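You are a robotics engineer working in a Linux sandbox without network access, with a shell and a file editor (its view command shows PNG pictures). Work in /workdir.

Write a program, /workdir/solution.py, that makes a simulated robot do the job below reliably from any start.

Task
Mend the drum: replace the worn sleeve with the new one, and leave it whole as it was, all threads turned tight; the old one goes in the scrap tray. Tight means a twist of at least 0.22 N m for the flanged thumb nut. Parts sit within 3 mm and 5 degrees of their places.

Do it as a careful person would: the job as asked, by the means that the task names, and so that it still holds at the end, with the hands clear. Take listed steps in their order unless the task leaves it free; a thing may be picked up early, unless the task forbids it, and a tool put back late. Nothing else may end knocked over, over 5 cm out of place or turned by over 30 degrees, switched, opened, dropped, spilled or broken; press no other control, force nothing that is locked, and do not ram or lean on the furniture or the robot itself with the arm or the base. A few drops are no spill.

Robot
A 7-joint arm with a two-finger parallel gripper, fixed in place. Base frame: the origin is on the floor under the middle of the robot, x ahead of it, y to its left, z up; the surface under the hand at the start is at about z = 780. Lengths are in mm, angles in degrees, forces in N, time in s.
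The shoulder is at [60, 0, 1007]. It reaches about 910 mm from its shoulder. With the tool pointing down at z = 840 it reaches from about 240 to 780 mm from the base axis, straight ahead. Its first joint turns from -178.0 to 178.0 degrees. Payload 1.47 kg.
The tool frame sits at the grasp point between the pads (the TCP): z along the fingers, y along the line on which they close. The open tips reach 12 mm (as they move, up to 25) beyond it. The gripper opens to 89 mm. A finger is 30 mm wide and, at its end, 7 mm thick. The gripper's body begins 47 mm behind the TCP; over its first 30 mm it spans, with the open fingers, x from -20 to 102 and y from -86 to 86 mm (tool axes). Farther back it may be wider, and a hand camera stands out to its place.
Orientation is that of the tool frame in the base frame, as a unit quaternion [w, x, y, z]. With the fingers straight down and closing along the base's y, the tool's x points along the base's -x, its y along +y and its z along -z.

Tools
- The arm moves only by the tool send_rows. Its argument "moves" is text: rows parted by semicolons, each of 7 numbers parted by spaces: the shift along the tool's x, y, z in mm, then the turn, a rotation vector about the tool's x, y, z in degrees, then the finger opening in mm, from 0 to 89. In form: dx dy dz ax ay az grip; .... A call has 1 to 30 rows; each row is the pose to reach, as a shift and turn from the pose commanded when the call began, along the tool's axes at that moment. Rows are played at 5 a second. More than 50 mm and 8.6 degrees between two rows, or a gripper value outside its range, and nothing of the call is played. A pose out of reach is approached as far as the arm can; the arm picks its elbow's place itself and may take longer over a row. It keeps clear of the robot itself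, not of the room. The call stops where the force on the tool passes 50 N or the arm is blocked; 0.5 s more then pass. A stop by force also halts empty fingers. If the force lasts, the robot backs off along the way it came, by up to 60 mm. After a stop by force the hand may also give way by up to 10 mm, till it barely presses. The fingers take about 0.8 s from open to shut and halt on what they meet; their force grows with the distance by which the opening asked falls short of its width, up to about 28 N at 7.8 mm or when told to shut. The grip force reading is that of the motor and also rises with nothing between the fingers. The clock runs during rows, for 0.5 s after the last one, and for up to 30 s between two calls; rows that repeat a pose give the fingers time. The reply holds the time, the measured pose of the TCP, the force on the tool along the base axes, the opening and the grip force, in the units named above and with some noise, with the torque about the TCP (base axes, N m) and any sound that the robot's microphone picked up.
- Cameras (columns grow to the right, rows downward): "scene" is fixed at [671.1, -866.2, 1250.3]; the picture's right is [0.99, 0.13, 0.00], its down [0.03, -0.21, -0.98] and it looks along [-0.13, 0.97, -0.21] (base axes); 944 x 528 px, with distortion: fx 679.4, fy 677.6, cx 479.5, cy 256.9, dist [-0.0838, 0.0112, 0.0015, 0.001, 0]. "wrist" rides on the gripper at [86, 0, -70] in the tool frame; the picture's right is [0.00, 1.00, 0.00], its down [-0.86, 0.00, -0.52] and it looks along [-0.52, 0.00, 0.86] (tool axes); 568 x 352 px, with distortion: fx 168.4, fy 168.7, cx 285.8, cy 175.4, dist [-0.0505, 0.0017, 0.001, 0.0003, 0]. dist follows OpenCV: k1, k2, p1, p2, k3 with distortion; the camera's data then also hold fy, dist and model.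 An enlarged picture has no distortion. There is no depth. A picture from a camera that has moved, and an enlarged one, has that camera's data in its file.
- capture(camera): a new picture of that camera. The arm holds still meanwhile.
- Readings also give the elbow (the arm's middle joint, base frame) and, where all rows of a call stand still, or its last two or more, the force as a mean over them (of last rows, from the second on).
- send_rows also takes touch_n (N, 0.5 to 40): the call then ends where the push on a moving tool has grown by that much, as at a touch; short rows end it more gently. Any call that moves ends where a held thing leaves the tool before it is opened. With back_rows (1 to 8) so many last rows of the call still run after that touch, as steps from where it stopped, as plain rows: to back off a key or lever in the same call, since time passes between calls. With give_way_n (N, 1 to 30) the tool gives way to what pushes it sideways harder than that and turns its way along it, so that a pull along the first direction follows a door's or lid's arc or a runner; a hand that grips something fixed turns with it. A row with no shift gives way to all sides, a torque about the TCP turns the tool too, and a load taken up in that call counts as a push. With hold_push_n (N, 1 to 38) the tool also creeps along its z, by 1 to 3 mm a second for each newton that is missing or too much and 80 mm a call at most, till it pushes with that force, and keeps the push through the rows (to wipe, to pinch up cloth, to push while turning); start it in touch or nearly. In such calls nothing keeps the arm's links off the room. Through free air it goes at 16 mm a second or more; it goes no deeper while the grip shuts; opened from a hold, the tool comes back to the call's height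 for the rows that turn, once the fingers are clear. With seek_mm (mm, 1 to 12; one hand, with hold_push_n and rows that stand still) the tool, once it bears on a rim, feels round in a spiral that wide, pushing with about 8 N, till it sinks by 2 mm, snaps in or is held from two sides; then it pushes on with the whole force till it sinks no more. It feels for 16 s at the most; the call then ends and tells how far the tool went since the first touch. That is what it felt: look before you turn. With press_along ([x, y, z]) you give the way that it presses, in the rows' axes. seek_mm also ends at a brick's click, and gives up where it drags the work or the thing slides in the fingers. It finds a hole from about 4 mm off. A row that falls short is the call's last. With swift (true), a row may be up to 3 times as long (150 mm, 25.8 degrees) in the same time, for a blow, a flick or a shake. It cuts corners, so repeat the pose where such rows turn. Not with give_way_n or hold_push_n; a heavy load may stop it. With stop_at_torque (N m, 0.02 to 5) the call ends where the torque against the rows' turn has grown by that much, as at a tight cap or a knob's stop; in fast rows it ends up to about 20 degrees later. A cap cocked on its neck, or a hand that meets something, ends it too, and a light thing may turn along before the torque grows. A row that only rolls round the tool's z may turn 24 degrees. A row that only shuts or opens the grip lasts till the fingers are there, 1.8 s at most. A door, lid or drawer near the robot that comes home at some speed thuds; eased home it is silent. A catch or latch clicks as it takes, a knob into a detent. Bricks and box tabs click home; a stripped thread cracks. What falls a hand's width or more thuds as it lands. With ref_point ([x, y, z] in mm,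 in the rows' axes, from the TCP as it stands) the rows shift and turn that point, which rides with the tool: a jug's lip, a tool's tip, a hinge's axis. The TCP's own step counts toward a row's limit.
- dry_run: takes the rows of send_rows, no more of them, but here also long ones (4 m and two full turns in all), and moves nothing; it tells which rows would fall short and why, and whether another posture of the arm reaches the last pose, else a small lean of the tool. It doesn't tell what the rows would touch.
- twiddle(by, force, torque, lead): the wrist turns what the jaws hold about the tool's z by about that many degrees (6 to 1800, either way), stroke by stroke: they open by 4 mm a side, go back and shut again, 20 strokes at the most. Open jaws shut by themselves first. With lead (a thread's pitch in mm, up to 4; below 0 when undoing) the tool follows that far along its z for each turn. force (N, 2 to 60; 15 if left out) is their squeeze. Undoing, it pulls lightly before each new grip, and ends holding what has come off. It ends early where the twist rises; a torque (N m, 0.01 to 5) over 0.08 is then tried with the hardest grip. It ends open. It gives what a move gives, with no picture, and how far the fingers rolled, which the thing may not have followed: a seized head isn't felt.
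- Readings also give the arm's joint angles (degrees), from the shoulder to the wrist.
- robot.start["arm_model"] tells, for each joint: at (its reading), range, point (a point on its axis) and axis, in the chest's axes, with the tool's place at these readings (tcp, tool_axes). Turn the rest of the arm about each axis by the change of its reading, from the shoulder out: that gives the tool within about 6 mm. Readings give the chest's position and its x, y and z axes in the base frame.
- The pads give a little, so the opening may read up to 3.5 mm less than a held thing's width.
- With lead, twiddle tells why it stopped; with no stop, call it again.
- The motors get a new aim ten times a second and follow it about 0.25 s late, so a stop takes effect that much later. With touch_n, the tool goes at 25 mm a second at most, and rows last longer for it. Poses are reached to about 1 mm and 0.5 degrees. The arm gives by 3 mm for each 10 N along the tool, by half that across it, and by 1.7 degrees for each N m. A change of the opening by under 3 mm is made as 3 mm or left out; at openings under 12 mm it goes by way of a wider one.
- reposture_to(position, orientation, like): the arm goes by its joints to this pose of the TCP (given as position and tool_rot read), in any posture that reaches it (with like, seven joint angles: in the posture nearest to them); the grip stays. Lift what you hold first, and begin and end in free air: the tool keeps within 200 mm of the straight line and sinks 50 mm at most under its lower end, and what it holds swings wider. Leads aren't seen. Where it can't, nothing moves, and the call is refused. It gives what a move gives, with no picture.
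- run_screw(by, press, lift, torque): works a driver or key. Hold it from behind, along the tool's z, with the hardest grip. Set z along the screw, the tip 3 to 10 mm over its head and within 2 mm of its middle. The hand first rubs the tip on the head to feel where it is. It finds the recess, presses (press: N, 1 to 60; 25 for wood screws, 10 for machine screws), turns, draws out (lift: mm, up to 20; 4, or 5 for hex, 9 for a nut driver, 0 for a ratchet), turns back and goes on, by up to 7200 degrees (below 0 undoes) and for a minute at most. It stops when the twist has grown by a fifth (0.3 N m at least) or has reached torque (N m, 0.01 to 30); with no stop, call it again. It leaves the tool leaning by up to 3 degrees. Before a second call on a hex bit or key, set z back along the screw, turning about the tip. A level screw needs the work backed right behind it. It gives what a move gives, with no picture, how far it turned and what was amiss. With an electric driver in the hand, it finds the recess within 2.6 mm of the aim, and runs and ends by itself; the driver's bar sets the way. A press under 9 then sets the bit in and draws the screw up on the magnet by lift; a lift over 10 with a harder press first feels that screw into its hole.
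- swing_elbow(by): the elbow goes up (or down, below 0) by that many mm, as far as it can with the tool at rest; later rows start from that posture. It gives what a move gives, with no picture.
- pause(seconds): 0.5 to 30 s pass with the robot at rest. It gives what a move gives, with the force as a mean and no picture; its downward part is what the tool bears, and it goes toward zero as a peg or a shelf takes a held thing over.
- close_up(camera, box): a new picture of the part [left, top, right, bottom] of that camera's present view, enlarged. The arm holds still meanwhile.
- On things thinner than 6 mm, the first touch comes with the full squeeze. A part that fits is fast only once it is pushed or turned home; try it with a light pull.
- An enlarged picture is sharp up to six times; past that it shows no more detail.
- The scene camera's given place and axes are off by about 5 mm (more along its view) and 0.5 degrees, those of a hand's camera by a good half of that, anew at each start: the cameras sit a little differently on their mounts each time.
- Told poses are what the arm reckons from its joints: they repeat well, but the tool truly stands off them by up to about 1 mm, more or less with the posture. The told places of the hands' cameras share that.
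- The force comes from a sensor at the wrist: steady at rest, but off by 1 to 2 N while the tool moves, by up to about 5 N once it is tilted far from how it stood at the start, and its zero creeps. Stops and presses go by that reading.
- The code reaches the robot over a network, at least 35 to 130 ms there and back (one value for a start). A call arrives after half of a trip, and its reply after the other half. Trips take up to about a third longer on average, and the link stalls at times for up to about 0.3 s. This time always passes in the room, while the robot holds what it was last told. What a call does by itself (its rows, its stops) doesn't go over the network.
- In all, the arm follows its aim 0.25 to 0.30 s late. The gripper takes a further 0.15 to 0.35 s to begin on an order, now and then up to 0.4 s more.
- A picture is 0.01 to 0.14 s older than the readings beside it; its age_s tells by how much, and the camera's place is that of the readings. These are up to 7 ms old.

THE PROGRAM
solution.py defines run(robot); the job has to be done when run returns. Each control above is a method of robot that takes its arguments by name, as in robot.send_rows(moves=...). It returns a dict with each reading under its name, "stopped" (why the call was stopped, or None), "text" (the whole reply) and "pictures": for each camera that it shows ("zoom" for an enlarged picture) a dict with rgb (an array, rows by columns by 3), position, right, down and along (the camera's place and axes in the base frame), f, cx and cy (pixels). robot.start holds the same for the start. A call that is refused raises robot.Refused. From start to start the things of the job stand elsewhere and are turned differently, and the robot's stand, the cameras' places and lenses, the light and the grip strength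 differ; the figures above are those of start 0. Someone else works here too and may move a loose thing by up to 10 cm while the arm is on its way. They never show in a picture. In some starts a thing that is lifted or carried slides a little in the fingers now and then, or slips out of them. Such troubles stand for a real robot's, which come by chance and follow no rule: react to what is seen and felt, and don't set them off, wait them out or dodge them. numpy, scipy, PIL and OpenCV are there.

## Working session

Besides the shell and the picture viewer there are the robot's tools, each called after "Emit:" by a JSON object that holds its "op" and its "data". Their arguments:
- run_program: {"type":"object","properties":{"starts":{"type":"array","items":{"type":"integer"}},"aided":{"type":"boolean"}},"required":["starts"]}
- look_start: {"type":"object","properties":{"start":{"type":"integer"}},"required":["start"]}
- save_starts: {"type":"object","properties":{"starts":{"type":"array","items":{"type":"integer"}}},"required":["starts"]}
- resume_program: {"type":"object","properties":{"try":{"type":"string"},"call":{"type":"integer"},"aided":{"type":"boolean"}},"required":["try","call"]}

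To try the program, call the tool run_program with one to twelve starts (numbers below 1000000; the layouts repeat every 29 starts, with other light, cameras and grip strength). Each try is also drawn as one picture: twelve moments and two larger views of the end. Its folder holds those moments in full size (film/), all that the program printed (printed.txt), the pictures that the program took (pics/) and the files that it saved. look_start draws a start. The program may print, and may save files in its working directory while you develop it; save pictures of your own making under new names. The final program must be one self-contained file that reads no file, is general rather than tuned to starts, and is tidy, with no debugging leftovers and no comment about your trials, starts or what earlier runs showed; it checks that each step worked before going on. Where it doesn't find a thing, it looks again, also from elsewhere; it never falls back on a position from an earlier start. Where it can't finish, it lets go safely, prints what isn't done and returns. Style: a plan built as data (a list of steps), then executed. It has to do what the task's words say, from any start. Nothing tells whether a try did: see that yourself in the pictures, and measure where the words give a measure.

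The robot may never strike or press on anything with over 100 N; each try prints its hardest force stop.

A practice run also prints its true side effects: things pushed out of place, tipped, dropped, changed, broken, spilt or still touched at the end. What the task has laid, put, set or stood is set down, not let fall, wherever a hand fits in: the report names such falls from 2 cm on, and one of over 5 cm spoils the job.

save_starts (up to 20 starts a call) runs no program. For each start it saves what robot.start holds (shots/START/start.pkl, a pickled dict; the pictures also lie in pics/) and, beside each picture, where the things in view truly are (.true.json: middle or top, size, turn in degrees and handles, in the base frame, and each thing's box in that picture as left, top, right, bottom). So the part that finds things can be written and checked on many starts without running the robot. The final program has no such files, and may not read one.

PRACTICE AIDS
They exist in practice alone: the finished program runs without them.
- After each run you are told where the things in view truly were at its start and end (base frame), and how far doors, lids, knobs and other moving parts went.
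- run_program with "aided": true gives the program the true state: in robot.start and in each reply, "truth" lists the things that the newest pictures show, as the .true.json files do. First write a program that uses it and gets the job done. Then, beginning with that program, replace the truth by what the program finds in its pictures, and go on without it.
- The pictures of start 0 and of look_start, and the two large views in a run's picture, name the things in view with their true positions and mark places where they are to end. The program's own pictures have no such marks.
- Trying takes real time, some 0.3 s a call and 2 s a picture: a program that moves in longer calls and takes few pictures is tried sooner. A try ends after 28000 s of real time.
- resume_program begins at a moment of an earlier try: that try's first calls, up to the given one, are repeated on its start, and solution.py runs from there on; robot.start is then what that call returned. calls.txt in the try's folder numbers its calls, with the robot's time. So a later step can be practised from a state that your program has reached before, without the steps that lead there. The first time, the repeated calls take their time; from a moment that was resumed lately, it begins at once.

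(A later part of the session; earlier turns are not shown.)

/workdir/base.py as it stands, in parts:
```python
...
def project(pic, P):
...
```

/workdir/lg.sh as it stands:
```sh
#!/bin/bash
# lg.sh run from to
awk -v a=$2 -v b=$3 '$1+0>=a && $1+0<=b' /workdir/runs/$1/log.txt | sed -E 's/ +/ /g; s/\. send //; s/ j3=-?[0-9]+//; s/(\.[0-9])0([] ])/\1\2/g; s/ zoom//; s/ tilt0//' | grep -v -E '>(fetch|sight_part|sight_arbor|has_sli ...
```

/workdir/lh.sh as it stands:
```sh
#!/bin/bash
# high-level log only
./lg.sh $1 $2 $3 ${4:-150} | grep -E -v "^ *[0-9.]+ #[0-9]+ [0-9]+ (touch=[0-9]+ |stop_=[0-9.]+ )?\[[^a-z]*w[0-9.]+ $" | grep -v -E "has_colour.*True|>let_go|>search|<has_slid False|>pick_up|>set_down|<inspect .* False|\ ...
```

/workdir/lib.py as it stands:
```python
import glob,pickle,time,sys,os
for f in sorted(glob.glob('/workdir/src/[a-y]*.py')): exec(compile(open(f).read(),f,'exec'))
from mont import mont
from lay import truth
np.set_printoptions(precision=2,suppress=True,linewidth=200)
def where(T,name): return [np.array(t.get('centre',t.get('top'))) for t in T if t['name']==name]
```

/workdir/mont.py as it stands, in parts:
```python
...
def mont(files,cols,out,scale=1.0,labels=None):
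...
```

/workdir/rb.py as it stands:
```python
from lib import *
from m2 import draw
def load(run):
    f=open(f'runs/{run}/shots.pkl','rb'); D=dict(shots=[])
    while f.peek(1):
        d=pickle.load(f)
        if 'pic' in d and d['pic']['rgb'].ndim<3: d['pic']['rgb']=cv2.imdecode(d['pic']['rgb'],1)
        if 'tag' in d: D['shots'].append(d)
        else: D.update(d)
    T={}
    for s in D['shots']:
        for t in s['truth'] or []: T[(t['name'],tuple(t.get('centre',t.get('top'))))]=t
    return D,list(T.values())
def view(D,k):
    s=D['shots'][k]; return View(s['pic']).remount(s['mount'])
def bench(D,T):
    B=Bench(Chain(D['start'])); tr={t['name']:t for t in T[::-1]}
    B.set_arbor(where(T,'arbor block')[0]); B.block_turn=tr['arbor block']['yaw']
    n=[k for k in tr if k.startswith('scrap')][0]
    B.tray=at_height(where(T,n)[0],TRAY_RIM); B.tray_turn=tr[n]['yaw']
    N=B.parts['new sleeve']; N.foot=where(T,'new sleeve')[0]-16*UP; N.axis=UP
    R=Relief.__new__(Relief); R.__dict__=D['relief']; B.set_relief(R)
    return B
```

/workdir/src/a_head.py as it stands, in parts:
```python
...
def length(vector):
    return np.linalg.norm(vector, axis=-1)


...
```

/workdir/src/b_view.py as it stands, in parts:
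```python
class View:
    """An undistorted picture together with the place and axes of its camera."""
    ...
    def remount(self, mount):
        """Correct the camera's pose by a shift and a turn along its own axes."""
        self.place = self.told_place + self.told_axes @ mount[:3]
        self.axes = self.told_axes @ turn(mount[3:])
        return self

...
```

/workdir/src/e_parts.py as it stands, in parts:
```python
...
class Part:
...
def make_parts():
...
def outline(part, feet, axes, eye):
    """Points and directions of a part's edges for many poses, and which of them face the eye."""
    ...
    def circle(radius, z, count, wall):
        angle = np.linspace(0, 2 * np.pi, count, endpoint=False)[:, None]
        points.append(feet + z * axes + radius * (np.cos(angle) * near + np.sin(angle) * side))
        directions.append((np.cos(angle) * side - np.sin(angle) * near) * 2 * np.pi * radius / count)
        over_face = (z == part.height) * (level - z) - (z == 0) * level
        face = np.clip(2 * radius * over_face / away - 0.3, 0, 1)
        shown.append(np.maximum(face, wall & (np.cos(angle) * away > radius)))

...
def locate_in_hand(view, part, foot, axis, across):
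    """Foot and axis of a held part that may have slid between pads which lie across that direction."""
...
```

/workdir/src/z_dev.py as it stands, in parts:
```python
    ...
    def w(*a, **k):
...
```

View /workdir/v/w.png

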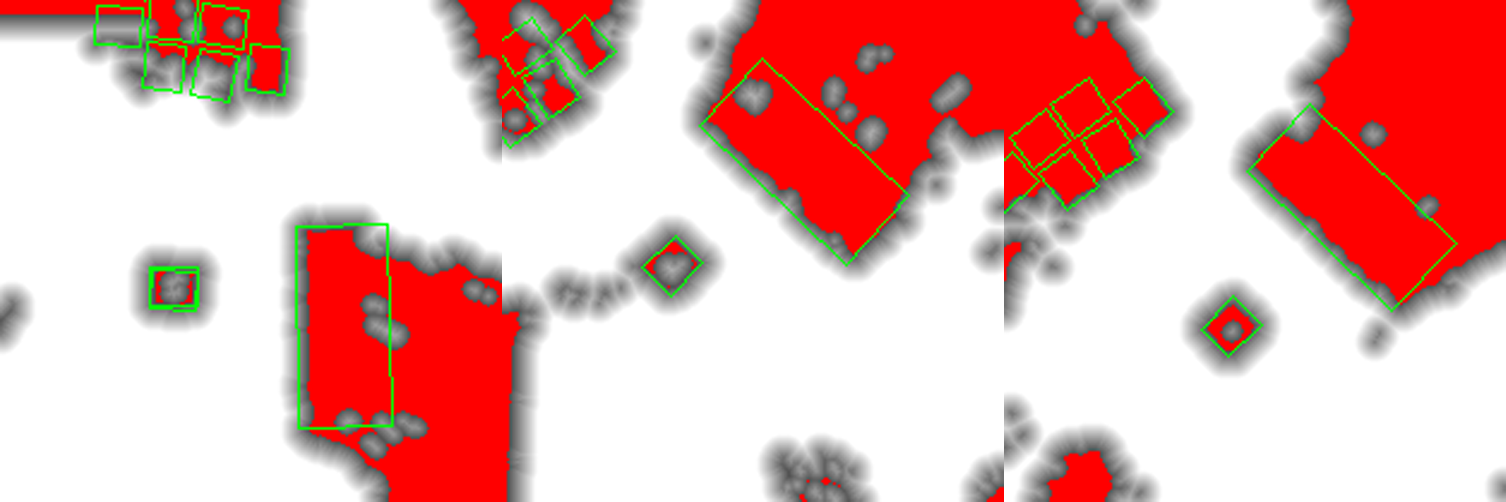

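Emit:
{"op": "run_program", "data": {"starts": [100,101,102,103,104,105,106,107,108,109,110,111], "aided": true}}

```text
start 100: the program ran to its end; ended at 1147 s after 591 calls; force stops 0; side effects: none; picture: runs/023_start100/film.png
truly, at the start (base frame, mm): arbor block middle [402.0, -456.0, 867.0], turned -159.0 degrees; new sleeve middle [364.0, -568.0, 796.0], turned -142.0 degrees; spacer ring middle [402.0, -456.0, 848.0], turned -159.0 degrees; blue sleeve middle [402.0, -456.0, 870.0], turned -159.0 degrees; spacer ring middle [402.0, -456.0, 892.0], turned -159.0 degrees; yellow sleeve middle [402.0, -456.0, 914.0], turned -159.0 degrees; flanged thumb nut middle [402.0, -456.0, 940.0], turned -159.0 degrees; worn sleeve middle [402.0, -456.0, 826.0], turned -159.0 degrees; scrap top [567.0, -283.0, 784.0], turned -156.0 degrees; wooden holder middle [354.0, -297.0, 859.0], turned -135.0 degrees
truly, at the end (base frame, mm): arbor block middle [403.0, -456.0, 867.0], turned -159.0 degrees; new sleeve middle [403.0, -455.0, 826.0], turned -176.0 degrees; spacer ring middle [402.0, -456.0, 848.0], turned -157.0 degrees; blue sleeve middle [402.0, -456.0, 870.0], turned 134.0 degrees; spacer ring middle [403.0, -457.0, 892.0], turned -4.0 degrees; yellow sleeve middle [403.0, -456.0, 914.0], turned -163.0 degrees; flanged thumb nut middle [403.0, -456.0, 940.0], turned 159.0 degrees; worn sleeve middle [566.0, -289.0, 800.0], turned -142.0 degrees; scrap top [567.0, -283.0, 784.0], turned -156.0 degrees; wooden holder middle [354.0, -297.0, 859.0], turned -135.0 degrees; leaflet middle [604.0, -545.0, 913.0], turned -136.0 degrees; scrap tray middle [567.0, -283.0, 797.0], turned -156.0 degrees; wooden holder middle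 [103.0, -668.0, 859.0], turned -33.0 degrees
6 ['176 the nut slipped out of the fingers', '526 the new sleeve has to be gripped anew', '580 the new sleeve has to be gripped anew', '633 the new sleeve has to be gripped anew']

start 101: the program ran to its end; ended at 890 s after 468 calls; force stops 0; side effects: none; picture: runs/023_start101/film.png
truly, at the start (base frame, mm): arbor block middle [648.0, 146.0, 867.0], turned -98.0 degrees; new sleeve middle [681.0, 23.0, 796.0], turned -69.0 degrees; spacer ring middle [648.0, 146.0, 848.0], turned -98.0 degrees; blue sleeve middle [648.0, 146.0, 870.0], turned -98.0 degrees; spacer ring middle [648.0, 146.0, 892.0], turned -98.0 degrees; yellow sleeve middle [648.0, 146.0, 914.0], turned -98.0 degrees; flanged thumb nut middle [648.0, 146.0, 940.0], turned -98.0 degrees; worn sleeve middle [648.0, 146.0, 826.0], turned -98.0 degrees; scrap top [669.0, 323.0, 784.0], turned -84.0 degrees; wooden holder middle [510.0, 140.0, 859.0], turned -90.0 degrees
truly, at the end (base frame, mm): arbor block middle [649.0, 146.0, 867.0], turned -98.0 degrees; new sleeve middle [649.0, 146.0, 826.0], turned 2.0 degrees; spacer ring middle [649.0, 146.0, 848.0], turned -91.0 degrees; blue sleeve middle [649.0, 146.0, 870.0], turned -97.0 degrees; spacer ring middle [649.0, 146.0, 892.0], turned -82.0 degrees; yellow sleeve middle [649.0, 147.0, 914.0], turned -83.0 degrees; flanged thumb nut middle [649.0, 146.0, 940.0], turned 91.0 degrees; worn sleeve middle [669.0, 320.0, 800.0], turned 102.0 degrees; scrap top [670.0, 323.0, 784.0], turned -84.0 degrees; wooden holder middle [510.0, 140.0, 859.0], turned -90.0 degrees; scrap tray middle [670.0, 323.0, 797.0], turned -84.0 degrees; leaflet middle [869.0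, 198.0, 913.0], turned -92.0 degrees

start 102: the program ran to its end; ended at 845 s after 444 calls; force stops 0; side effects: none; picture: runs/023_start102/film.png
truly, at the start (base frame, mm): arbor block middle [495.0, 111.0, 867.0], turned -87.0 degrees; new sleeve middle [497.0, -38.0, 796.0], turned -89.0 degrees; spacer ring middle [495.0, 111.0, 848.0], turned -87.0 degrees; blue sleeve middle [495.0, 111.0, 870.0], turned -87.0 degrees; spacer ring middle [495.0, 111.0, 892.0], turned -87.0 degrees; yellow sleeve middle [495.0, 111.0, 914.0], turned -87.0 degrees; flanged thumb nut middle [495.0, 111.0, 940.0], turned -87.0 degrees; worn sleeve middle [495.0, 111.0, 826.0], turned -87.0 degrees; scrap top [506.0, 431.0, 784.0], turned -92.0 degrees; wooden holder middle [360.0, 140.0, 859.0], turned -90.0 degrees; wooden holder middle [445.0, -300.0, 859.0], turned 12.0 degrees; wooden holder middle [339.0, -316.0, 859.0], turned 7.0 degrees; wooden holder middle [555.0, -313.0, 859.0], turned 5.0 degrees; wooden holder middle [463.0, -402.0, 859.0], turned -80.0 degrees; wooden holder middle [356.0, -418.0, 859.0], turned -84.0 degrees; wooden holder middle [246.0, -402.0, 859.0], turned -86.0 degrees
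truly, at the end (base frame, mm): arbor block middle [495.0, 111.0, 867.0], turned -88.0 degrees; new sleeve middle [495.0, 111.0, 826.0], turned -89.0 degrees; spacer ring middle [495.0, 110.0, 848.0], turned -85.0 degrees; blue sleeve middle [495.0, 110.0, 870.0], turned -93.0 degrees; spacer ring middle [495.0, 110.0, 892.0], turned -80.0 degrees; yellow sleeve middle [495.0, 111.0, 914.0], turned -88.0 degrees; flanged thumb nut middle [495.0, 111.0, 940.0], turned -172.0 degrees; worn sleeve middle [507.0, 428.0, 800.0], turned 98.0 degrees; scrap top [506.0, 431.0, 784.0], turned -92.0 degrees; wooden holder middle [360.0, 140.0, 859.0], turned -90.0 degrees; leaflet middle [709.0, 196.0, 913.0], turned -90.0 degrees
1 ['579 the upper ring slipped out of the fingers']

start 103: the program ran to its end; ended at 887 s after 486 calls; force stops 0; side effects: none; picture: runs/023_start103/film.png
truly, at the start (base frame, mm): arbor block middle [307.0, -612.0, 867.0], turned -129.0 degrees; new sleeve middle [138.0, -794.0, 796.0], turned -126.0 degrees; spacer ring middle [307.0, -612.0, 848.0], turned -129.0 degrees; blue sleeve middle [307.0, -612.0, 870.0], turned -129.0 degrees; spacer ring middle [307.0, -612.0, 892.0], turned -129.0 degrees; yellow sleeve middle [307.0, -612.0, 914.0], turned -129.0 degrees; flanged thumb nut middle [307.0, -612.0, 940.0], turned -129.0 degrees; worn sleeve middle [307.0, -612.0, 826.0], turned -129.0 degrees; scrap top [413.0, -479.0, 784.0], turned -109.0 degrees
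truly, at the end (base frame, mm): arbor block middle [307.0, -612.0, 867.0], turned -129.0 degrees; new sleeve middle [308.0, -612.0, 826.0], turned 140.0 degrees; spacer ring middle [308.0, -612.0, 848.0], turned -123.0 degrees; blue sleeve middle [307.0, -612.0, 870.0], turned -128.0 degrees; spacer ring middle [308.0, -613.0, 892.0], turned -125.0 degrees; yellow sleeve middle [307.0, -613.0, 914.0], turned -168.0 degrees; flanged thumb nut middle [307.0, -612.0, 940.0], turned -84.0 degrees; worn sleeve middle [411.0, -480.0, 800.0], turned -125.0 degrees; scrap top [413.0, -479.0, 784.0], turned -109.0 degrees; wooden holder middle [142.0, -580.0, 859.0], turned -135.0 degrees; scrap tray middle [413.0, -479.0, 797.0], turned -109.0 degrees; leaflet middle [415.0, -797.0, 913.0], turned -137.0 degrees

start 104: the program ran to its end; ended at 908 s after 484 calls; force stops 0; side effects: none; picture: runs/023_start104/film.png
truly, at the start (base frame, mm): arbor block middle [664.0, 191.0, 867.0], turned -63.0 degrees; new sleeve middle [770.0, 179.0, 796.0], turned -69.0 degrees; spacer ring middle [664.0, 191.0, 848.0], turned -63.0 degrees; blue sleeve middle [664.0, 191.0, 870.0], turned -63.0 degrees; spacer ring middle [664.0, 191.0, 892.0], turned -63.0 degrees; yellow sleeve middle [664.0, 191.0, 914.0], turned -63.0 degrees; flanged thumb nut middle [664.0, 191.0, 940.0], turned -63.0 degrees; worn sleeve middle [664.0, 191.0, 826.0], turned -63.0 degrees; scrap top [449.0, 429.0, 784.0], turned -24.0 degrees
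truly, at the end (base frame, mm): arbor block middle [664.0, 191.0, 867.0], turned -63.0 degrees; new sleeve middle [664.0, 191.0, 826.0], turned -37.0 degrees; spacer ring middle [664.0, 191.0, 848.0], turned -48.0 degrees; blue sleeve middle [664.0, 190.0, 870.0], turned -62.0 degrees; spacer ring middle [664.0, 191.0, 892.0], turned -63.0 degrees; yellow sleeve middle [664.0, 191.0, 914.0], turned 160.0 degrees; flanged thumb nut middle [664.0, 191.0, 940.0], turned 142.0 degrees; wooden holder middle [509.0, 142.0, 859.0], turned -45.0 degrees; leaflet middle [737.0, 428.0, 913.0], turned -45.0 degrees; scrap tray middle [449.0, 429.0, 797.0], turned -24.0 degrees
3 ['455 the new sleeve has to be gripped anew', '677 the fingers did not get the yellow sleeve', '688 the yellow sleeve is not where it was']

start 105: the program ran to its end; ended at 1126 s after 606 calls; force stops 0; side effects: none; picture: runs/023_start105/film.png
truly, at the start (base frame, mm): arbor block middle [314.0, 580.0, 867.0], turned -45.0 degrees; new sleeve middle [419.0, 517.0, 796.0], turned -28.0 degrees; spacer ring middle [314.0, 580.0, 848.0], turned -45.0 degrees; blue sleeve middle [314.0, 580.0, 870.0], turned -45.0 degrees; spacer ring middle [314.0, 580.0, 892.0], turned -45.0 degrees; yellow sleeve middle [314.0, 580.0, 914.0], turned -45.0 degrees; flanged thumb nut middle [314.0, 580.0, 940.0], turned -45.0 degrees; worn sleeve middle [314.0, 580.0, 826.0], turned -45.0 degrees; scrap top [46.0, 786.0, 784.0], turned -46.0 degrees; wooden holder middle [463.0, 158.0, 859.0], turned 52.0 degrees; wooden holder middle [458.0, 31.0, 859.0], turned -41.0 degrees; wooden holder middle [547.0, 98.0, 859.0], turned -39.0 degrees; wooden holder middle [527.0, 244.0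, 859.0], turned 57.0 degrees; wooden holder middle [542.0, -30.0, 859.0], turned 48.0 degrees
truly, at the end (base frame, mm): arbor block middle [315.0, 580.0, 867.0], turned -45.0 degrees; new sleeve middle [314.0, 580.0, 826.0], turned -8.0 degrees; spacer ring middle [315.0, 580.0, 848.0], turned -43.0 degrees; blue sleeve middle [315.0, 580.0, 870.0], turned -46.0 degrees; spacer ring middle [315.0, 580.0, 892.0], turned -46.0 degrees; yellow sleeve middle [315.0, 580.0, 914.0], turned -39.0 degrees; flanged thumb nut middle [315.0, 580.0, 940.0], turned -127.0 degrees; worn sleeve middle [44.0, 781.0, 800.0], turned -131.0 degrees; wooden holder middle [155.0, 495.0, 859.0], turned -45.0 degrees; leaflet middle [385.0, 768.0, 913.0], turned -43.0 degrees; wooden holder middle [527.0, 244.0, 859.0], turned 57.0 degrees; wooden holder middle [614.0, 313.0, 859.0], turned 50.0 degrees
5 ['501 the new sleeve has to be gripped anew', '546 the new sleeve has to be gripped anew', '590 the new sleeve has to be gripped anew', '634 the new sleeve has to be gripped anew']

start 106: the program ran to its end; ended at 922 s after 465 calls; force stops 0; side effects: none; picture: runs/023_start106/film.png
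truly, at the start (base frame, mm): arbor block middle [521.0, 290.0, 867.0], turned -129.0 degrees; new sleeve middle [544.0, 97.0, 796.0], turned -82.0 degrees; spacer ring middle [521.0, 290.0, 848.0], turned -129.0 degrees; blue sleeve middle [521.0, 290.0, 870.0], turned -129.0 degrees; spacer ring middle [521.0, 290.0, 892.0], turned -129.0 degrees; yellow sleeve middle [521.0, 290.0, 914.0], turned -129.0 degrees; flanged thumb nut middle [521.0, 290.0, 940.0], turned -129.0 degrees; worn sleeve middle [521.0, 290.0, 826.0], turned -129.0 degrees; scrap top [442.0, 485.0, 784.0], turned -105.0 degrees; wooden holder middle [445.0, -200.0, 859.0], turned 12.0 degrees; wooden holder middle [339.0, -216.0, 859.0], turned 7.0 degrees; wooden holder middle [360.0, 240.0, 859.0], turned -90.0 degrees
truly, at the end (base frame, mm): arbor block middle [521.0, 290.0, 867.0], turned -129.0 degrees; new sleeve middle [521.0, 290.0, 826.0], turned -36.0 degrees; spacer ring middle [522.0, 290.0, 848.0], turned -136.0 degrees; blue sleeve middle [522.0, 290.0, 870.0], turned -135.0 degrees; spacer ring middle [522.0, 290.0, 892.0], turned 129.0 degrees; yellow sleeve middle [522.0, 290.0, 914.0], turned -125.0 degrees; flanged thumb nut middle [521.0, 290.0, 940.0], turned 155.0 degrees; worn sleeve middle [441.0, 484.0, 800.0], turned -85.0 degrees; scrap top [442.0, 485.0, 784.0], turned -105.0 degrees; wooden holder middle [360.0, 240.0, 859.0], turned -90.0 degrees; leaflet middle [722.0, 223.0, 913.0], turned -90.0 degrees; scrap tray middle [442.0, 485.0, 797.0], turned -105.0 degrees
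1 ['622 the upper ring slipped out of the fingers']

start 107: the program ran to its end; ended at 833 s after 434 calls; force stops 0; side effects: none; picture: runs/023_start107/film.png
truly, at the start (base frame, mm): arbor block middle [21.0, -600.0, 867.0], turned -172.0 degrees; new sleeve middle [50.0, -644.0, 820.0], turned 166.0 degrees; spacer ring middle [21.0, -600.0, 848.0], turned -171.0 degrees; blue sleeve middle [21.0, -600.0, 870.0], turned -171.0 degrees; spacer ring middle [21.0, -600.0, 892.0], turned -171.0 degrees; yellow sleeve middle [21.0, -600.0, 914.0], turned -171.0 degrees; flanged thumb nut middle [21.0, -600.0, 940.0], turned -172.0 degrees; worn sleeve middle [21.0, -600.0, 826.0], turned -171.0 degrees; scrap top [318.0, -574.0, 784.0], turned -148.0 degrees; wooden holder middle [140.0, -460.0, 859.0], turned 180.0 degrees
truly, at the end (base frame, mm): arbor block middle [21.0, -600.0, 867.0], turned -172.0 degrees; new sleeve middle [21.0, -600.0, 826.0], turned -16.0 degrees; spacer ring middle [21.0, -599.0, 848.0], turned -166.0 degrees; blue sleeve middle [21.0, -599.0, 870.0], turned 156.0 degrees; spacer ring middle [20.0, -600.0, 892.0], turned -167.0 degrees; yellow sleeve middle [20.0, -600.0, 914.0], turned -161.0 degrees; flanged thumb nut middle [21.0, -600.0, 940.0], turned -153.0 degrees; worn sleeve middle [315.0, -573.0, 800.0], turned 91.0 degrees; scrap top [318.0, -575.0, 784.0], turned -148.0 degrees; wooden holder middle [140.0, -460.0, 859.0], turned 180.0 degrees; leaflet middle [169.0, -799.0, 913.0], turned -179.0 degrees; wooden holder middle [-300.0, -545.0, 859.0], turned -78.0 degrees; wooden holder middle [-316.0, -439.0, 859.0], turned -83.0 degrees; scrap tray middle [318.0, -575.0, 797.0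], turned -148.0 degrees; wooden holder middle [-313.0, -655.0, 859.0], turned -85.0 degrees

start 108: the program ran to its end; ended at 901 s after 469 calls; force stops 0; side effects: none; picture: runs/023_start108/film.png
truly, at the start (base frame, mm): arbor block middle [397.0, 516.0, 867.0], turned -47.0 degrees; new sleeve middle [490.0, 447.0, 796.0], turned -32.0 degrees; spacer ring middle [397.0, 516.0, 848.0], turned -47.0 degrees; blue sleeve middle [397.0, 516.0, 870.0], turned -47.0 degrees; spacer ring middle [397.0, 516.0, 892.0], turned -47.0 degrees; yellow sleeve middle [397.0, 516.0, 914.0], turned -47.0 degrees; flanged thumb nut middle [397.0, 516.0, 940.0], turned -47.0 degrees; worn sleeve middle [397.0, 516.0, 826.0], turned -47.0 degrees; scrap top [239.0, 670.0, 784.0], turned -54.0 degrees; wooden holder middle [261.0, 460.0, 859.0], turned -45.0 degrees
truly, at the end (base frame, mm): arbor block middle [397.0, 516.0, 867.0], turned -47.0 degrees; new sleeve middle [397.0, 516.0, 826.0], turned 14.0 degrees; spacer ring middle [397.0, 516.0, 848.0], turned -44.0 degrees; blue sleeve middle [397.0, 516.0, 870.0], turned -48.0 degrees; spacer ring middle [397.0, 516.0, 892.0], turned -162.0 degrees; yellow sleeve middle [397.0, 516.0, 914.0], turned -56.0 degrees; flanged thumb nut middle [397.0, 516.0, 940.0], turned -138.0 degrees; worn sleeve middle [240.0, 669.0, 800.0], turned -178.0 degrees; scrap top [239.0, 670.0, 784.0], turned -54.0 degrees; wooden holder middle [261.0, 460.0, 859.0], turned -45.0 degrees; scrap tray middle [239.0, 670.0, 797.0], turned -54.0 degrees; leaflet middle [458.0, 755.0, 913.0], turned -43.0 degrees; wooden holder middle [633.0, 209.0, 859.0], turned 57.0 degrees
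1 ['611 the upper ring slipped out of the fingers']

start 109: the program ran to its end; ended at 932 s after 506 calls; force stops 0; side effects: none; picture: runs/023_start109/film.png
truly, at the start (base frame, mm): arbor block middle [104.0, -665.0, 867.0], turned -129.0 degrees; new sleeve middle [172.0, -718.0, 796.0], turned -150.0 degrees; spacer ring middle [104.0, -665.0, 848.0], turned -129.0 degrees; blue sleeve middle [104.0, -665.0, 870.0], turned -129.0 degrees; spacer ring middle [104.0, -665.0, 892.0], turned -129.0 degrees; yellow sleeve middle [104.0, -665.0, 914.0], turned -129.0 degrees; flanged thumb nut middle [104.0, -665.0, 940.0], turned -129.0 degrees; worn sleeve middle [104.0, -665.0, 826.0], turned -129.0 degrees; scrap top [401.0, -458.0, 784.0], turned -129.0 degrees; wooden holder middle [142.0, -509.0, 859.0], turned -135.0 degrees
truly, at the end (base frame, mm): arbor block middle [104.0, -665.0, 867.0], turned -129.0 degrees; new sleeve middle [104.0, -665.0, 826.0], turned -36.0 degrees; blue sleeve middle [104.0, -665.0, 870.0], turned 152.0 degrees; spacer ring middle [104.0, -665.0, 892.0], turned -134.0 degrees; yellow sleeve middle [104.0, -665.0, 914.0], turned -124.0 degrees; flanged thumb nut middle [104.0, -665.0, 940.0], turned 133.0 degrees; worn sleeve middle [398.0, -458.0, 800.0], turned -122.0 degrees; scrap top [401.0, -458.0, 784.0], turned -129.0 degrees; wooden holder middle [142.0, -509.0, 859.0], turned -135.0 degrees; leaflet middle [373.0, -775.0, 913.0], turned -139.0 degrees; wooden holder middle [-109.0, -880.0, 859.0], turned -33.0 degrees; scrap tray middle [401.0, -458.0, 797.0], turned -129.0 degrees; wooden holder middle [-196.0, -817.0, 859.0], turned -38.0 degrees
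2 ['332 the lower ring slipped out of the fingers', '473 the new sleeve has to be gripped anew']

start 110: the program ran to its end; ended at 877 s after 445 calls; force stops 0; side effects: none; picture: runs/023_start110/film.png
truly, at the start (base frame, mm): arbor block middle [663.0, 30.0, 867.0], turned 17.0 degrees; new sleeve middle [794.0, 58.0, 796.0], turned 10.0 degrees; spacer ring middle [663.0, 30.0, 848.0], turned 17.0 degrees; blue sleeve middle [663.0, 30.0, 870.0], turned 17.0 degrees; spacer ring middle [663.0, 30.0, 892.0], turned 17.0 degrees; yellow sleeve middle [663.0, 30.0, 914.0], turned 17.0 degrees; flanged thumb nut middle [663.0, 30.0, 940.0], turned 17.0 degrees; worn sleeve middle [663.0, 30.0, 826.0], turned 17.0 degrees; scrap top [461.0, 4.0, 784.0], turned 17.0 degrees; scrap tray middle [461.0, 4.0, 797.0], turned 17.0 degrees; wooden holder middle [660.0, -140.0, 859.0], turned 0.0 degrees
truly, at the end (base frame, mm): arbor block middle [663.0, 30.0, 867.0], turned 16.0 degrees; new sleeve middle [663.0, 31.0, 826.0], turned -66.0 degrees; spacer ring middle [663.0, 31.0, 848.0], turned 6.0 degrees; blue sleeve middle [663.0, 31.0, 870.0], turned 22.0 degrees; spacer ring middle [663.0, 31.0, 892.0], turned 17.0 degrees; yellow sleeve middle [663.0, 31.0, 914.0], turned 17.0 degrees; flanged thumb nut middle [663.0, 30.0, 940.0], turned 124.0 degrees; worn sleeve middle [462.0, 4.0, 800.0], turned 149.0 degrees; scrap top [461.0, 4.0, 784.0], turned 17.0 degrees; wooden holder middle [660.0, -140.0, 859.0], turned 0.0 degrees; leaflet middle [630.0, 225.0, 913.0], turned 0.0 degrees; scrap tray middle [461.0, 4.0, 797.0], turned 17.0 degrees; long plinth middle [530.0, 399.0, 860.0], turned 19.0 degrees

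start 111: the program ran to its end; ended at 943 s after 545 calls; force stops 0; side effects: none; picture: runs/023_start111/film.png
truly, at the start (base frame, mm): arbor block middle [566.0, 130.0, 867.0], turned -111.0 degrees; new sleeve middle [578.0, 9.0, 796.0], turned -81.0 degrees; spacer ring middle [566.0, 130.0, 848.0], turned -111.0 degrees; blue sleeve middle [566.0, 130.0, 870.0], turned -111.0 degrees; spacer ring middle [566.0, 130.0, 892.0], turned -111.0 degrees; yellow sleeve middle [566.0, 130.0, 914.0], turned -111.0 degrees; flanged thumb nut middle [566.0, 130.0, 940.0], turned -111.0 degrees; worn sleeve middle [566.0, 130.0, 826.0], turned -111.0 degrees; scrap top [500.0, 403.0, 784.0], turned -127.0 degrees; wooden holder middle [410.0, 190.0, 859.0], turned -90.0 degrees
truly, at the end (base frame, mm): arbor block middle [566.0, 131.0, 867.0], turned -112.0 degrees; new sleeve middle [566.0, 131.0, 826.0], turned -43.0 degrees; spacer ring middle [567.0, 131.0, 848.0], turned -106.0 degrees; blue sleeve middle [566.0, 130.0, 870.0], turned 53.0 degrees; spacer ring middle [566.0, 130.0, 892.0], turned -97.0 degrees; yellow sleeve middle [566.0, 131.0, 914.0], turned -97.0 degrees; flanged thumb nut middle [566.0, 131.0, 940.0], turned -179.0 degrees; worn sleeve middle [500.0, 401.0, 800.0], turned -53.0 degrees; scrap top [500.0, 403.0, 784.0], turned -127.0 degrees; wooden holder middle [410.0, 190.0, 859.0], turned -90.0 degrees; leaflet middle [766.0, 199.0, 913.0], turned -91.0 degrees; wooden holder middle [495.0, -250.0, 859.0], turned 12.0 degrees; scrap tray middle [500.0, 403.0, 797.0], turned -127.0 degrees; wooden holder middle [389.0, -266.0, 859.0], turned 7.0 degrees
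2 ['502 the fingers did not get the blue sleeve', '513 the blue sleeve is not where it was']
```

```bash
cd /workdir; ./lh.sh 023_start105 465 720 170 | grep -v -E "PIC|<locate |>hover.*drum" | head -70
```

```text
 476.9 #235 H39.9/28.2/-0.1
 479.3 #236 >thread new sleeve
 479.3 #236 >go_to_arbor new sleeve 810.0 135.00
 481.0 #239 <locate_in_hand new sleeve ([313.1 580.9 970.3] [0.06 -0.06 1.0] 0.79)
 481.0 #239 H34.9/25.3/-1.3
 481.0 #239 <has_slid True
 481.0 #239 >grip_anew new sleeve
 481.0 #239 >hover G([443.9 484.7 780.1]H34.9/25.3/-1.3 h-88/t35 room50 c-28) table
 483.9 #241 <locate_in_hand new sleeve ([442.9 486.2 967.5] [-0.0 0.07 1.0] 0.90)
 483.9 #241 H38.9/28.2/2.0
 483.9 #241 <has_slid True
 483.9 #241 >hover G([443.9 484.7 780.1]H38.9/28.2/2.0 h-88/t39 room39 c-26) table
 486.1 #243 <locate_in_hand new sleeve ([443.1 485.8 967.5] [0.0 -0.0 1.0] 0.90)
 497.8 #246 13 touch=3 [443.5 476.2 816.2] F [-1.1 -0.7 0.7] T-0.09 w48.0 in row 10: touch
 501.4 #249 TROUBLE the new sleeve has to be gripped anew
 501.4 #249 >fit new sleeve
 501.4 #249 >hover G([443.6 482.3 780.0]H40.0/28.0/0.0 h-88/t40 room37 c18) new sleeve
 519.4 #260 H40.0/28.8/-0.1
 521.8 #261 >thread new sleeve
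 521.8 #261 >go_to_arbor new sleeve 810.0 135.00
 523.7 #264 <locate_in_hand new sleeve ([314.1 580.1 969.8] [0.04 -0.06 1.0] 0.73)
 523.7 #264 H36.0/25.7/-2.8
 523.7 #264 <has_slid True
 523.7 #264 >grip_anew new sleeve
 523.7 #264 >hover G([443.9 484.7 780.0]H36.0/25.7/-2.8 h-88/t36 room48 c-28) table
 526.4 #266 <locate_in_hand new sleeve ([443.9 486.1 967.7] [-0.0 0.09 1.0] 0.91)
 526.4 #266 H41.0/28.3/1.2
 526.4 #266 <has_slid True
 526.4 #266 >hover G([393.9 509.7 780.0]H41.0/28.3/1.2 h-63/t41 room46 c-26) table
 529.0 #268 <locate_in_hand new sleeve ([393.4 509.3 968.7] [0.02 -0.04 1.0] 0.76)
 529.0 #268 H38.0/27.7/-0.2
 529.0 #268 <has_slid True
 529.0 #268 >hover G([443.9 484.7 780.0]H38.0/27.7/-0.2 h-88/t38 room43 c-27) table
 531.5 #270 <locate_in_hand new sleeve ([443.6 484.6 967.5] [-0.0 0.04 1.0] 0.93)
 531.5 #270 H40.5/28.3/1.1
 531.5 #270 <has_slid True
 543.0 #273 13 touch=3 [444.7 478.4 817.5] F [-0.9 -0.7 0.5] T-0.07 w48.5 in row 10: touch
 546.6 #276 TROUBLE the new sleeve has to be gripped anew
 546.6 #276 >fit new sleeve
 546.6 #276 >hover G([444.5 483.5 780.0]H40.0/28.0/0.0 h-88/t40 room38 c17) new sleeve
 564.7 #287 H40.1/28.3/-0.3
 567.3 #288 >thread new sleeve
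 567.3 #288 >go_to_arbor new sleeve 810.0 135.00
 569.8 #291 <locate_in_hand new sleeve ([312.3 581.3 970.1] [0.04 -0.05 1.0] 0.79)
 569.8 #291 H36.6/26.3/-0.7
 569.8 #291 <has_slid True
 569.8 #291 >grip_anew new sleeve
 569.8 #291 >hover G([443.9 484.7 780.0]H36.6/26.3/-0.7 h-88/t36 room47 c-27) table
 573.1 #293 <locate_in_hand new sleeve ([443.6 484.9 968.1] [-0.01 0.08 1.0] 0.90)
 573.1 #293 H41.6/28.2/2.1
 573.1 #293 <has_slid True
 573.1 #293 >hover G([418.9 509.7 780.0]H41.6/28.2/2.1 h-85/t41 room37 c-25) table
 575.4 #295 <locate_in_hand new sleeve ([418.1 509.7 967.9] [0.0 -0.01 1.0] 0.86)
 587.0 #298 13 touch=3 [419.1 501.4 816.2] F [-1.2 -0.6 0.5] T-0.09 w48.0 in row 11: touch
 590.6 #301 TROUBLE the new sleeve has to be gripped anew
 590.6 #301 >fit new sleeve
 590.6 #301 >hover G([418.4 508.6 780.0]H40.0/28.0/0.0 h-80/t40 room36 c17) new sleeve
 608.6 #312 H40.1/28.6/0.2
 611.0 #313 >thread new sleeve
 611.0 #313 >go_to_arbor new sleeve 810.0 135.00
 612.7 #316 <locate_in_hand new sleeve ([314.3 579.1 971.5] [0.07 -0.1 0.99] 0.69)
 612.7 #316 H33.1/24.2/-3.9
 612.7 #316 <has_slid True
 612.7 #316 >grip_anew new sleeve
 612.7 #316 >hover G([443.9 484.7 780.0]H33.1/24.2/-3.9 h-88/t33 room47 c-27) table
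 615.6 #318 <locate_in_hand new sleeve ([443.3 485.6 968.3] [-0.0 0.13 0.99] 0.88)
 615.6 #318 H40.6/27.8/1.9
 615.6 #318 <has_slid True
 615.6 #318 >hover G([443.9 484.7 780.0]H40.6/27.8/1.9 h-88/t40 room37 c-25) table
 617.9 #320 <locate_in_hand new sleeve ([442.5 482.2 971.3] [0.01 -0.12 0.99] 0.57)
```

```bash
cd /workdir && for s in 100 101 102 103 104 105 106 107 108 109 110 111; do echo "== $s"; awk '/>screw_down/{f=1} f' runs/023_start$s/log.txt | sed -E 's/ +/ /g; s/\. send //; s/ j3=-?[0-9]+//' | grep -E "^ ?[0-9.]+ #[0-9]+ (23 stop|12 stop.*(twist|torque)|<twist|\. twid|>twist|.*strokes)" | sed -E 's/#[0-9]+ //; s/stop_=0.22 //; s/\[[-0-9.]+ [-0-9.]+ ([0-9.]+)\] F \[[-0-9.]+ [-0-9.]+ /z\1 F/' | cut -c1-130 | tr '\n' '|'; echo; done
```

```text
== 100
1099.8 23 z961.5 F10.1] T0.05 w31.2 |1112.3 23 z959.5 F-0.40] T0.24 w32.0 in row 17: the torque grew by the amount asked|1124.2 23 z959.2 F0.9] T0.02 w32.8 in row 6: the torque grew by the amount asked|1128.3 >twist 0.37|1143.2 . twid 1 z960.4 F-0.39] T0.01 w49.1 t at the wrist rose to the torque asked for|1143.2 ; fingers rolled: 36.0; strokes: 2; stopped: the twist at the wrist rose to the torque asked for|1143.2 <twist True|
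== 101
 821.8 23 z961.3 F9.4] T0.04 w31.2 | 834.0 23 z960.7 F0.5] T0.08 w32.4 in row 17: the torque grew by the amount asked| 845.7 23 z960.1 F1.3] T0.04 w32.9 in row 14: the torque grew by the amount asked| 849.5 >twist 0.37| 869.2 . twid 1 z961.1 F-0.56] T0.00 w49.9 | 869.2 ; fingers rolled: 120.0; strokes: 3| 869.2 <twist False| 869.2 >twist 0.33| 885.9 . twid 1 z961.8 F-0.67] T0.01 w50.9 t at the wrist rose to the torque asked for| 885.9 ; fingers rolled: 59.0; strokes: 2; stopped: the twist at the wrist rose to the torque asked for| 885.9 <twist True|
== 102
 803.9 23 z959.4 F9.4] T0.04 w31.2 | 816.1 23 z959.4 F0.2] T0.31 w32.0 in row 16: the torque grew by the amount asked| 824.4 23 z959.0 F0.0] T0.16 w32.0 in row 2: the torque grew by the amount asked| 828.1 >twist 0.37| 840.9 . twid 1 z959.5 F-0.1] T0.01 w48.3 t at the wrist rose to the torque asked for| 840.9 ; fingers rolled: 1.0; strokes: 2; stopped: the twist at the wrist rose to the torque asked for| 840.9 <twist True|
== 103
 845.2 23 z960.8 F10.1] T0.04 w31.3 | 857.7 23 z958.4 F-0.30] T0.17 w32.0 in row 17: the torque grew by the amount asked| 866.1 23 z958.9 F-0.3] T0.21 w32.0 in row 2: the torque grew by the amount asked| 869.0 >twist 0.37| 881.9 . twid 1 z960.8 F0.09] T0.01 w48.8 t at the wrist rose to the torque asked for| 881.9 ; fingers rolled: 1.0; strokes: 2; stopped: the twist at the wrist rose to the torque asked for| 881.9 <twist True|
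== 104
 864.6 23 z960.2 F8.2] T0.04 w31.3 | 877.0 23 z958.9 F0.50] T0.12 w32.0 in row 17: the torque grew by the amount asked| 886.3 23 z958.9 F1.6] T0.10 w32.4 in row 2: the torque grew by the amount asked| 889.2 >twist 0.37| 904.1 . twid 1 z959.8 F1.1] T0.00 w49.3 t at the wrist rose to the torque asked for| 904.1 ; fingers rolled: 36.0; strokes: 2; stopped: the twist at the wrist rose to the torque asked for| 904.1 <twist True|
== 105
1080.4 23 z960.3 F8.0] T0.04 w34.1 |1094.2 23 z959.1 F0.40] T0.06 w32.4 in row 17: the torque grew by the amount asked|1103.8 23 z958.5 F0.6] T-0.08 w33.1 in row 2: the torque grew by the amount asked|1107.3 >twist 0.37|1121.8 . twid 1 z959.7 F0.31] T0.01 w49.9 t at the wrist rose to the torque asked for|1121.8 ; fingers rolled: 29.0; strokes: 2; stopped: the twist at the wrist rose to the torque asked for|1121.8 <twist True|
== 106
 870.6 23 z961.6 F8.3] T0.03 w31.2 | 883.3 23 z960.0 F0.10] T0.13 w31.9 in row 17: the torque grew by the amount asked| 891.8 23 z959.8 F-1.7] T-0.04 w32.8 in row 2: the torque grew by the amount asked| 894.7 >twist 0.37| 904.2 . twid 1 z960.8 F-1.6] T-0.01 w49.9 | 904.2 ; fingers rolled: 120.0; strokes: 2| 904.2 <twist False| 904.2 >twist 0.33| 917.2 . twid 1 z961.1 F-1.7] T-0.01 w48.8 t at the wrist rose to the torque asked for| 917.2 ; fingers rolled: 1.0; strokes: 2; stopped: the twist at the wrist rose to the torque asked for| 917.2 <twist True|
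== 107
 785.9 23 z959.3 F8.4] T0.02 w31.3 | 798.6 23 z959.3 F5.7] T0.08 w31.9 in row 17: the torque grew by the amount asked| 810.0 23 z958.5 F1.7] T-0.08 w32.8 in row 6: the torque grew by the amount asked| 813.9 >twist 0.37| 828.6 . twid 1 z960.0 F-0.12] T-0.03 w49.1 t at the wrist rose to the torque asked for| 828.6 ; fingers rolled: 39.0; strokes: 2; stopped: the twist at the wrist rose to the torque asked for| 828.6 <twist True|
== 108
 861.8 23 z960.2 F9.4] T0.03 w31.3 | 874.2 23 z959.5 F0.00] T0.13 w31.6 in row 17: the torque grew by the amount asked| 881.8 23 z959.3 F-0.40] T0.17 w32.5 in row 2: the torque grew by the amount asked| 884.5 >twist 0.37| 896.9 . twid 1 z959.6 F-0.16] T0.00 w48.7 t at the wrist rose to the torque asked for| 896.9 ; fingers rolled: 1.0; strokes: 2; stopped: the twist at the wrist rose to the torque asked for| 896.9 <twist True|
== 109
 886.3 23 z960.2 F8.3] T0.05 w31.1 | 898.2 23 z959.2 F-0.5] T0.19 w31.8 in row 16: the torque grew by the amount asked| 906.0 23 z958.4 F-0.80] T0.25 w32.5 in row 2: the torque grew by the amount asked| 910.5 >twist 0.37| 927.7 . twid 1 z959.9 F-0.97] T0.02 w49.3 t at the wrist rose to the torque asked for| 927.7 ; fingers rolled: 76.0; strokes: 2; stopped: the twist at the wrist rose to the torque asked for| 927.7 <twist True|
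== 110
 824.1 23 z960.7 F10.3] T0.02 w31.3 | 836.8 23 z959.4 F2.5] T0.03 w32.0 in row 17: the torque grew by the amount asked| 845.4 23 z959.5 F0.90] T0.16 w32.0 in row 2: the torque grew by the amount asked| 850.0 >twist 0.37| 858.9 . twid 1 z961.0 F-0.38] T0.00 w48.2 | 858.9 ; fingers rolled: 120.0; strokes: 2| 858.9 <twist False| 858.9 >twist 0.33| 872.1 . twid 1 z960.7 F-0.09] T0.00 w50.0 t at the wrist rose to the torque asked for| 872.1 ; fingers rolled: 10.0; strokes: 2; stopped: the twist at the wrist rose to the torque asked for| 872.1 <twist True|
== 111
 895.5 23 z959.5 F11.1] T0.05 w31.1 | 907.8 23 z959.2 F1.1] T0.17 w31.8 in row 17: the torque grew by the amount asked| 915.3 23 z958.8 F0.30] T0.19 w32.5 in row 2: the torque grew by the amount asked| 918.0 >twist 0.37| 926.7 . twid 1 z959.8 F0.58] T0.00 w49.3 | 926.7 ; fingers rolled: 120.0; strokes: 2| 926.7 <twist False| 926.7 >twist 0.33| 939.4 . twid 1 z960.4 F0.49] T0.00 w50.0 t at the wrist rose to the torque asked for| 939.4 ; fingers rolled: 10.0; strokes: 2; stopped: the twist at the wrist rose to the torque asked for| 939.4 <twist True|
```

```bash
cd /workdir && grep -l -i "crack" runs/023*/log.txt; for s in 100 101 102 103 104 105 106 107 108 109 110 111; do echo "== $s $(grep -c '<has_slid' runs/023_start$s/log.txt)"; grep -B4 "<has_slid True" runs/023_start$s/log.txt | grep -E "PIC|H[-0-9]|locate_in" | sed -E 's/ +/ /g; s/zoom//; s/\[[0-9.-]+, [0-9.-]+, [0-9.]+\]//; s/<locate_in_hand.*\] ([0-9.]+)\)/sc\1/; s/^ ?[0-9.]+ #[0-9]+ //' | tr '\n' ' ' | sed 's/PIC/\n/g' | cut -c1-120; echo; done
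```

```text
== 100 28

 32  yellow sleeve  tilt3 hand[8.7 -0.1 20.4] sc0.84 H36.7/28.8/-0.6 
 46  worn sleeve  tilt0 hand[7.0 0.0 19.6] sc0.90 H37.4/26.6/0.8 
 47  worn sleeve  tilt2 hand[7.8 -0.3 19.5] sc0.87 H37.4/28.6/3.8 
 53  new sleeve  tilt0 hand[7.5 -0.0 19.4] sc0.82 H36.4/25.9/-1.0 
 58  new sleeve  tilt0 hand[6.8 0.0 20.1] sc0.87 H37.2/26.6/0.5 
 60  new sleeve  tilt3 hand[7.0 0.6 19.8] sc0.85 H34.7/25.1/-1.2 
 61  new sleeve  tilt5 hand[7.8 -0.6 18.8] sc0.90 H39.7/28.0/2.8 
 62  new sleeve  tilt0 hand[7.3 -0.6 18.5] sc0.90 H36.7/26.9/2.8 
 67  new sleeve  tilt1 hand[7.6 0.4 19.5] sc0.83 H36.1/26.1/0.3 
 76  new sleeve  tilt180 hand[7.5 0.0 20.7] sc0.76 H34.5/25.8/-2.3 
 77  new sleeve  tilt175 hand[8.3 -0.1 19.4] sc0.91 H38.0/27.9/1.5 

== 101 15

 24  flanged thumb nut  tilt0 hand[-2.6 -0.3 21.4] sc0.67 H-0.5/22.4/3.5 
 28  yellow sleeve  tilt0 hand[8.0 -0.9 18.9] sc0.59 H36.5/25.2/-1.6 
 29  yellow sleeve  tilt4 hand[8.3 0.2 18.9] sc0.72 H38.0/27.3/4.0 

== 102 12

== 103 15

 47  new sleeve  tilt0 hand[6.3 0.6 20.8] sc0.89 H39.7/28.5/4.0 
 53  spacer ring  tilt3 hand[10.5 0.1 22.2] sc0.81 H42.6/21.4/1.5 

== 104 16

 24  flanged thumb nut  tilt0 hand[-0.1 -0.3 22.2] sc0.76 H-0.1/23.8/1.3 
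 34  blue sleeve  tilt0 hand[7.1 0.6 20.2] sc0.88 H39.4/29.1/3.0 
 46  new sleeve  tilt0 hand[-1.9 0.3 18.6] sc0.90 H-14.2/27.3/0.8 

== 105 35

 24  flanged thumb nut  tilt0 hand[0.2 0.2 22.5] sc0.73 H-1.0/23.2/0.1 
 28  yellow sleeve  tilt0 hand[8.0 -0.5 19.1] sc0.69 H36.4/25.8/-0.1 
 42  worn sleeve  tilt0 hand[7.7 0.3 19.4] sc0.90 H39.0/27.6/3.1 
 48  new sleeve  tilt0 hand[7.8 -0.3 18.6] sc0.79 H34.9/25.3/-1.3 
 49  new sleeve  tilt5 hand[7.6 0.2 19.0] sc0.90 H38.9/28.2/2.0 
 54  new sleeve  tilt0 hand[8.3 -0.4 19.5] sc0.73 H36.0/25.7/-2.8 
 55  new sleeve  tilt4 hand[8.1 -0.1 18.9] sc0.91 H41.0/28.3/1.2 
 56  new sleeve  tilt1 hand[8.9 0.0 19.9] sc0.76 H38.0/27.7/-0.2 
 57  new sleeve  tilt2 hand[8.5 -0.6 19.7] sc0.93 H40.5/28.3/1.1 
 61  new sleeve  tilt0 hand[8.3 0.1 19.1] sc0.79 H36.6/26.3/-0.7 
 62  new sleeve  tilt3 hand[8.3 -0.3 19.3] sc0.90 H41.6/28.2/2.1 
 67  new sleeve  tilt0 hand[7.7 -0.6 19.3] sc0.69 H33.1/24.2/-3.9 
 68  new sleeve  tilt7 hand[7.7 0.0 19.4] sc0.88 H40.6/27.8/1.9 
 69  new sleeve  tilt1 hand[7.8 0.3 19.3] sc0.57 H33.6/24.7/-2.7 
 70  new sleeve  tilt6 hand[7.6 -0.4 19.5] sc0.90 H41.6/28.3/2.3 
 74  new sleeve  tilt0 hand[7.6 0.2 19.4] sc0.81 H34.9/25.2/-1.2 
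 75  new sleeve  tilt5 hand[7.4 -0.2 20.1] sc0.88 H40.4/27.8/2.4 
 88  blue sleeve  tilt0 hand[7.5 0.0 18.4] sc0.84 H36.6/25.6/-0.9 
 90  blue sleeve  tilt4 hand[7.5 -0.1 18.8] sc0.73 H33.6/24.4/-2.4 
 92  blue sleeve  tilt7 hand[7.8 -0.4 18.7] sc0.86 H38.6/27.0/2.9 

== 106 13

 33  blue sleeve  tilt2 hand[8.0 1.1 20.9] sc0.82 H37.5/29.4/2.8 

== 107 14

 33  blue sleeve  tilt0 hand[7.3 -0.4 20.1] sc0.75 H36.3/26.0/-0.5 
 34  blue sleeve  tilt4 hand[7.3 0.0 19.7] sc0.79 H39.3/27.9/2.9 

== 108 14

 33  blue sleeve  tilt0 hand[6.0 0.4 19.8] sc0.79 H37.4/26.3/1.2 

== 109 15

== 110 13

 27  yellow sleeve  tilt0 hand[6.6 -0.1 20.5] sc0.86 H38.0/27.9/3.1 

== 111 19

 27  yellow sleeve  tilt0 hand[7.9 -0.3 19.2] sc0.84 H39.5/28.8/2.7 
 34  blue sleeve  tilt0 hand[7.3 -0.5 19.6] sc0.80 H39.6/28.2/3.5 
 60  blue sleeve  tilt3 hand[7.3 0.4 21.2] sc0.88 H37.8/29.4/2.7 
```

```bash
cd /workdir && cat m2.py | head -30; cat > h4.py <<'E'
from rb import *
P=make_parts(); H=[]
for f in sorted(glob.glob('runs/023*/shots.pkl')):
    r=os.path.dirname(f)[5:]; D,T=load(r)
    for k,s in enumerate(D['shots']):
        if s['tag'].endswith('has_slid'):
            t=[t for t in s['truth'] if 'centre' in t and t['name'].split()[-1]==s['held'].split()[-1]]
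            if not t: continue
            t=min(t,key=lambda t:length(np.array(t['centre'])-s['place']))
            H.append(dict(run=r,k=k,pic=s['pic'],mount=s['mount'],place=s['place'],axes=s['axes'],held=s['held'],t=t,width=s['width'],tag=s['tag']))
print(len(H))
for h in H: h['pic']=dict(h['pic'],rgb=cv2.imencode('.jpg',h['pic']['rgb'],[1,97])[1])
pickle.dump(H,open('hands.pkl','wb'))
E
python3 h4.py; cat > h5.py <<'E'
from rb import *
P=make_parts(); H=pickle.load(open('hands.pkl','rb'))
def vw(h): return View(dict(h['pic'],rgb=cv2.imdecode(h['pic']['rgb'],1))).remount(h['mount'])
def over(im,v,part,foot,axis,col,z):
    p,d,s=outline(part,foot[None],axis,v.place)
    for q in v.project(p[0][s[0]>.3]): cv2.circle(im,((q+.5)*z).astype(int).tolist(),1,col,-1)
if __name__=='__main__':
    ims=[];lab=[]
    for h in H:
        if (h['run'][-3:],h['k']) in (('105',48),('105',49),('105',67),('105',69),('100',53),('107',33),('101',28),('101',24)):
            v=vw(h); part=P[h['held']]; z=390/v.rgb.shape[1]; im=cv2.resize(v.rgb[...,::-1],None,fx=z,fy=z)
            e=h['place']+h['axes']@part.hold.foot; a=h['axes']@part.hold.axis
            over(im,v,part,e,a,(0,255,0),z)
            f,ax,sc=locate_in_hand(v,part,e,a,h['axes'][:,1]); over(im,v,part,f,ax,(255,0,255),z)
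            ims.append(im); lab.append('%s %d'%(h['run'][-3:],h['k'])); print(lab[-1],h['mount'],v.rgb.shape)
    mont(ims,4,'v/w.png',1,lab)
E
python3 h5.py
```

```text
from lib import *
from types import SimpleNamespace as NS
def load(f):
    D=pickle.load(open(f,'rb')); V=[]
    for v in D['views']:
        w=View(v['pic']); w.sight=open_sight(w,NS(width=89,axes=v['axes'],place=v['place'])); w.tag=v['tag']; V.append(w)
    T={}
    for v in D['views']:
        for t in v['truth']: T[(t['name'],tuple(t.get('centre',t.get('top'))))]=t
    return D,V,list(T.values())
def draw(R,T,k=2):
    im=cv2.applyColorMap(np.clip((R.height+50)/340*255,0,255).astype(np.uint8),cv2.COLORMAP_TURBO); im[R.table&(R.height<18)]=255
    im=cv2.resize(im,None,fx=k,fy=k,interpolation=cv2.INTER_NEAREST)
    for t in T:
        a=np.radians(t['yaw']);M=np.array([[np.cos(a),-np.sin(a)],[np.sin(a),np.cos(a)]])
        P=np.array([[1,1],[1,-1],[-1,-1],[-1,1]])*np.array(t['size'][:2])/2@M.T+t.get('centre',t.get('top'))[:2]
        cv2.polylines(im,[np.round(((P-R.cells[0,0,:2])/5+.5)*k).astype(np.int32)],True,(0,0,0),1)
    return im
if __name__=='__main__':
  ims=[]
  for f in sorted(glob.glob(f'runs/{sys.argv[1]}_*/survey.pkl')):
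    D,V,T=load(f); t=time.time()
    P=[(V[k],V[k+1]) for k in range(13) if k!=6]; P+=[p[::-1] for p in P]
    R=Relief(P,where(T,'arbor block')[0]); print('%.1f'%(time.time()-t),end=' ')
    ims.append(draw(R,T))
  mont(ims,4,'v/a.png',0.9)
209
100 53 [ 0.73 -2.56  2.86  0.15 -0.3  -0.04] (351, 568, 3)
101 24 [ 1.59  1.4   2.56  0.11  0.22 -0.15] (351, 568, 3)
101 28 [ 1.59  1.4   2.56  0.11  0.22 -0.15] (351, 568, 3)
105 48 [ 0.25  1.92  4.78 -0.29 -0.23 -0.12] (351, 568, 3)
105 49 [ 0.25  1.92  4.78 -0.29 -0.23 -0.12] (351, 568, 3)
105 67 [ 0.25  1.92  4.78 -0.29 -0.23 -0.12] (351, 568, 3)
105 69 [ 0.25  1.92  4.78 -0.29 -0.23 -0.12] (351, 568, 3)
107 33 [ 2.26  3.65 -3.54  0.1   0.22  0.06] (351, 568, 3)
```

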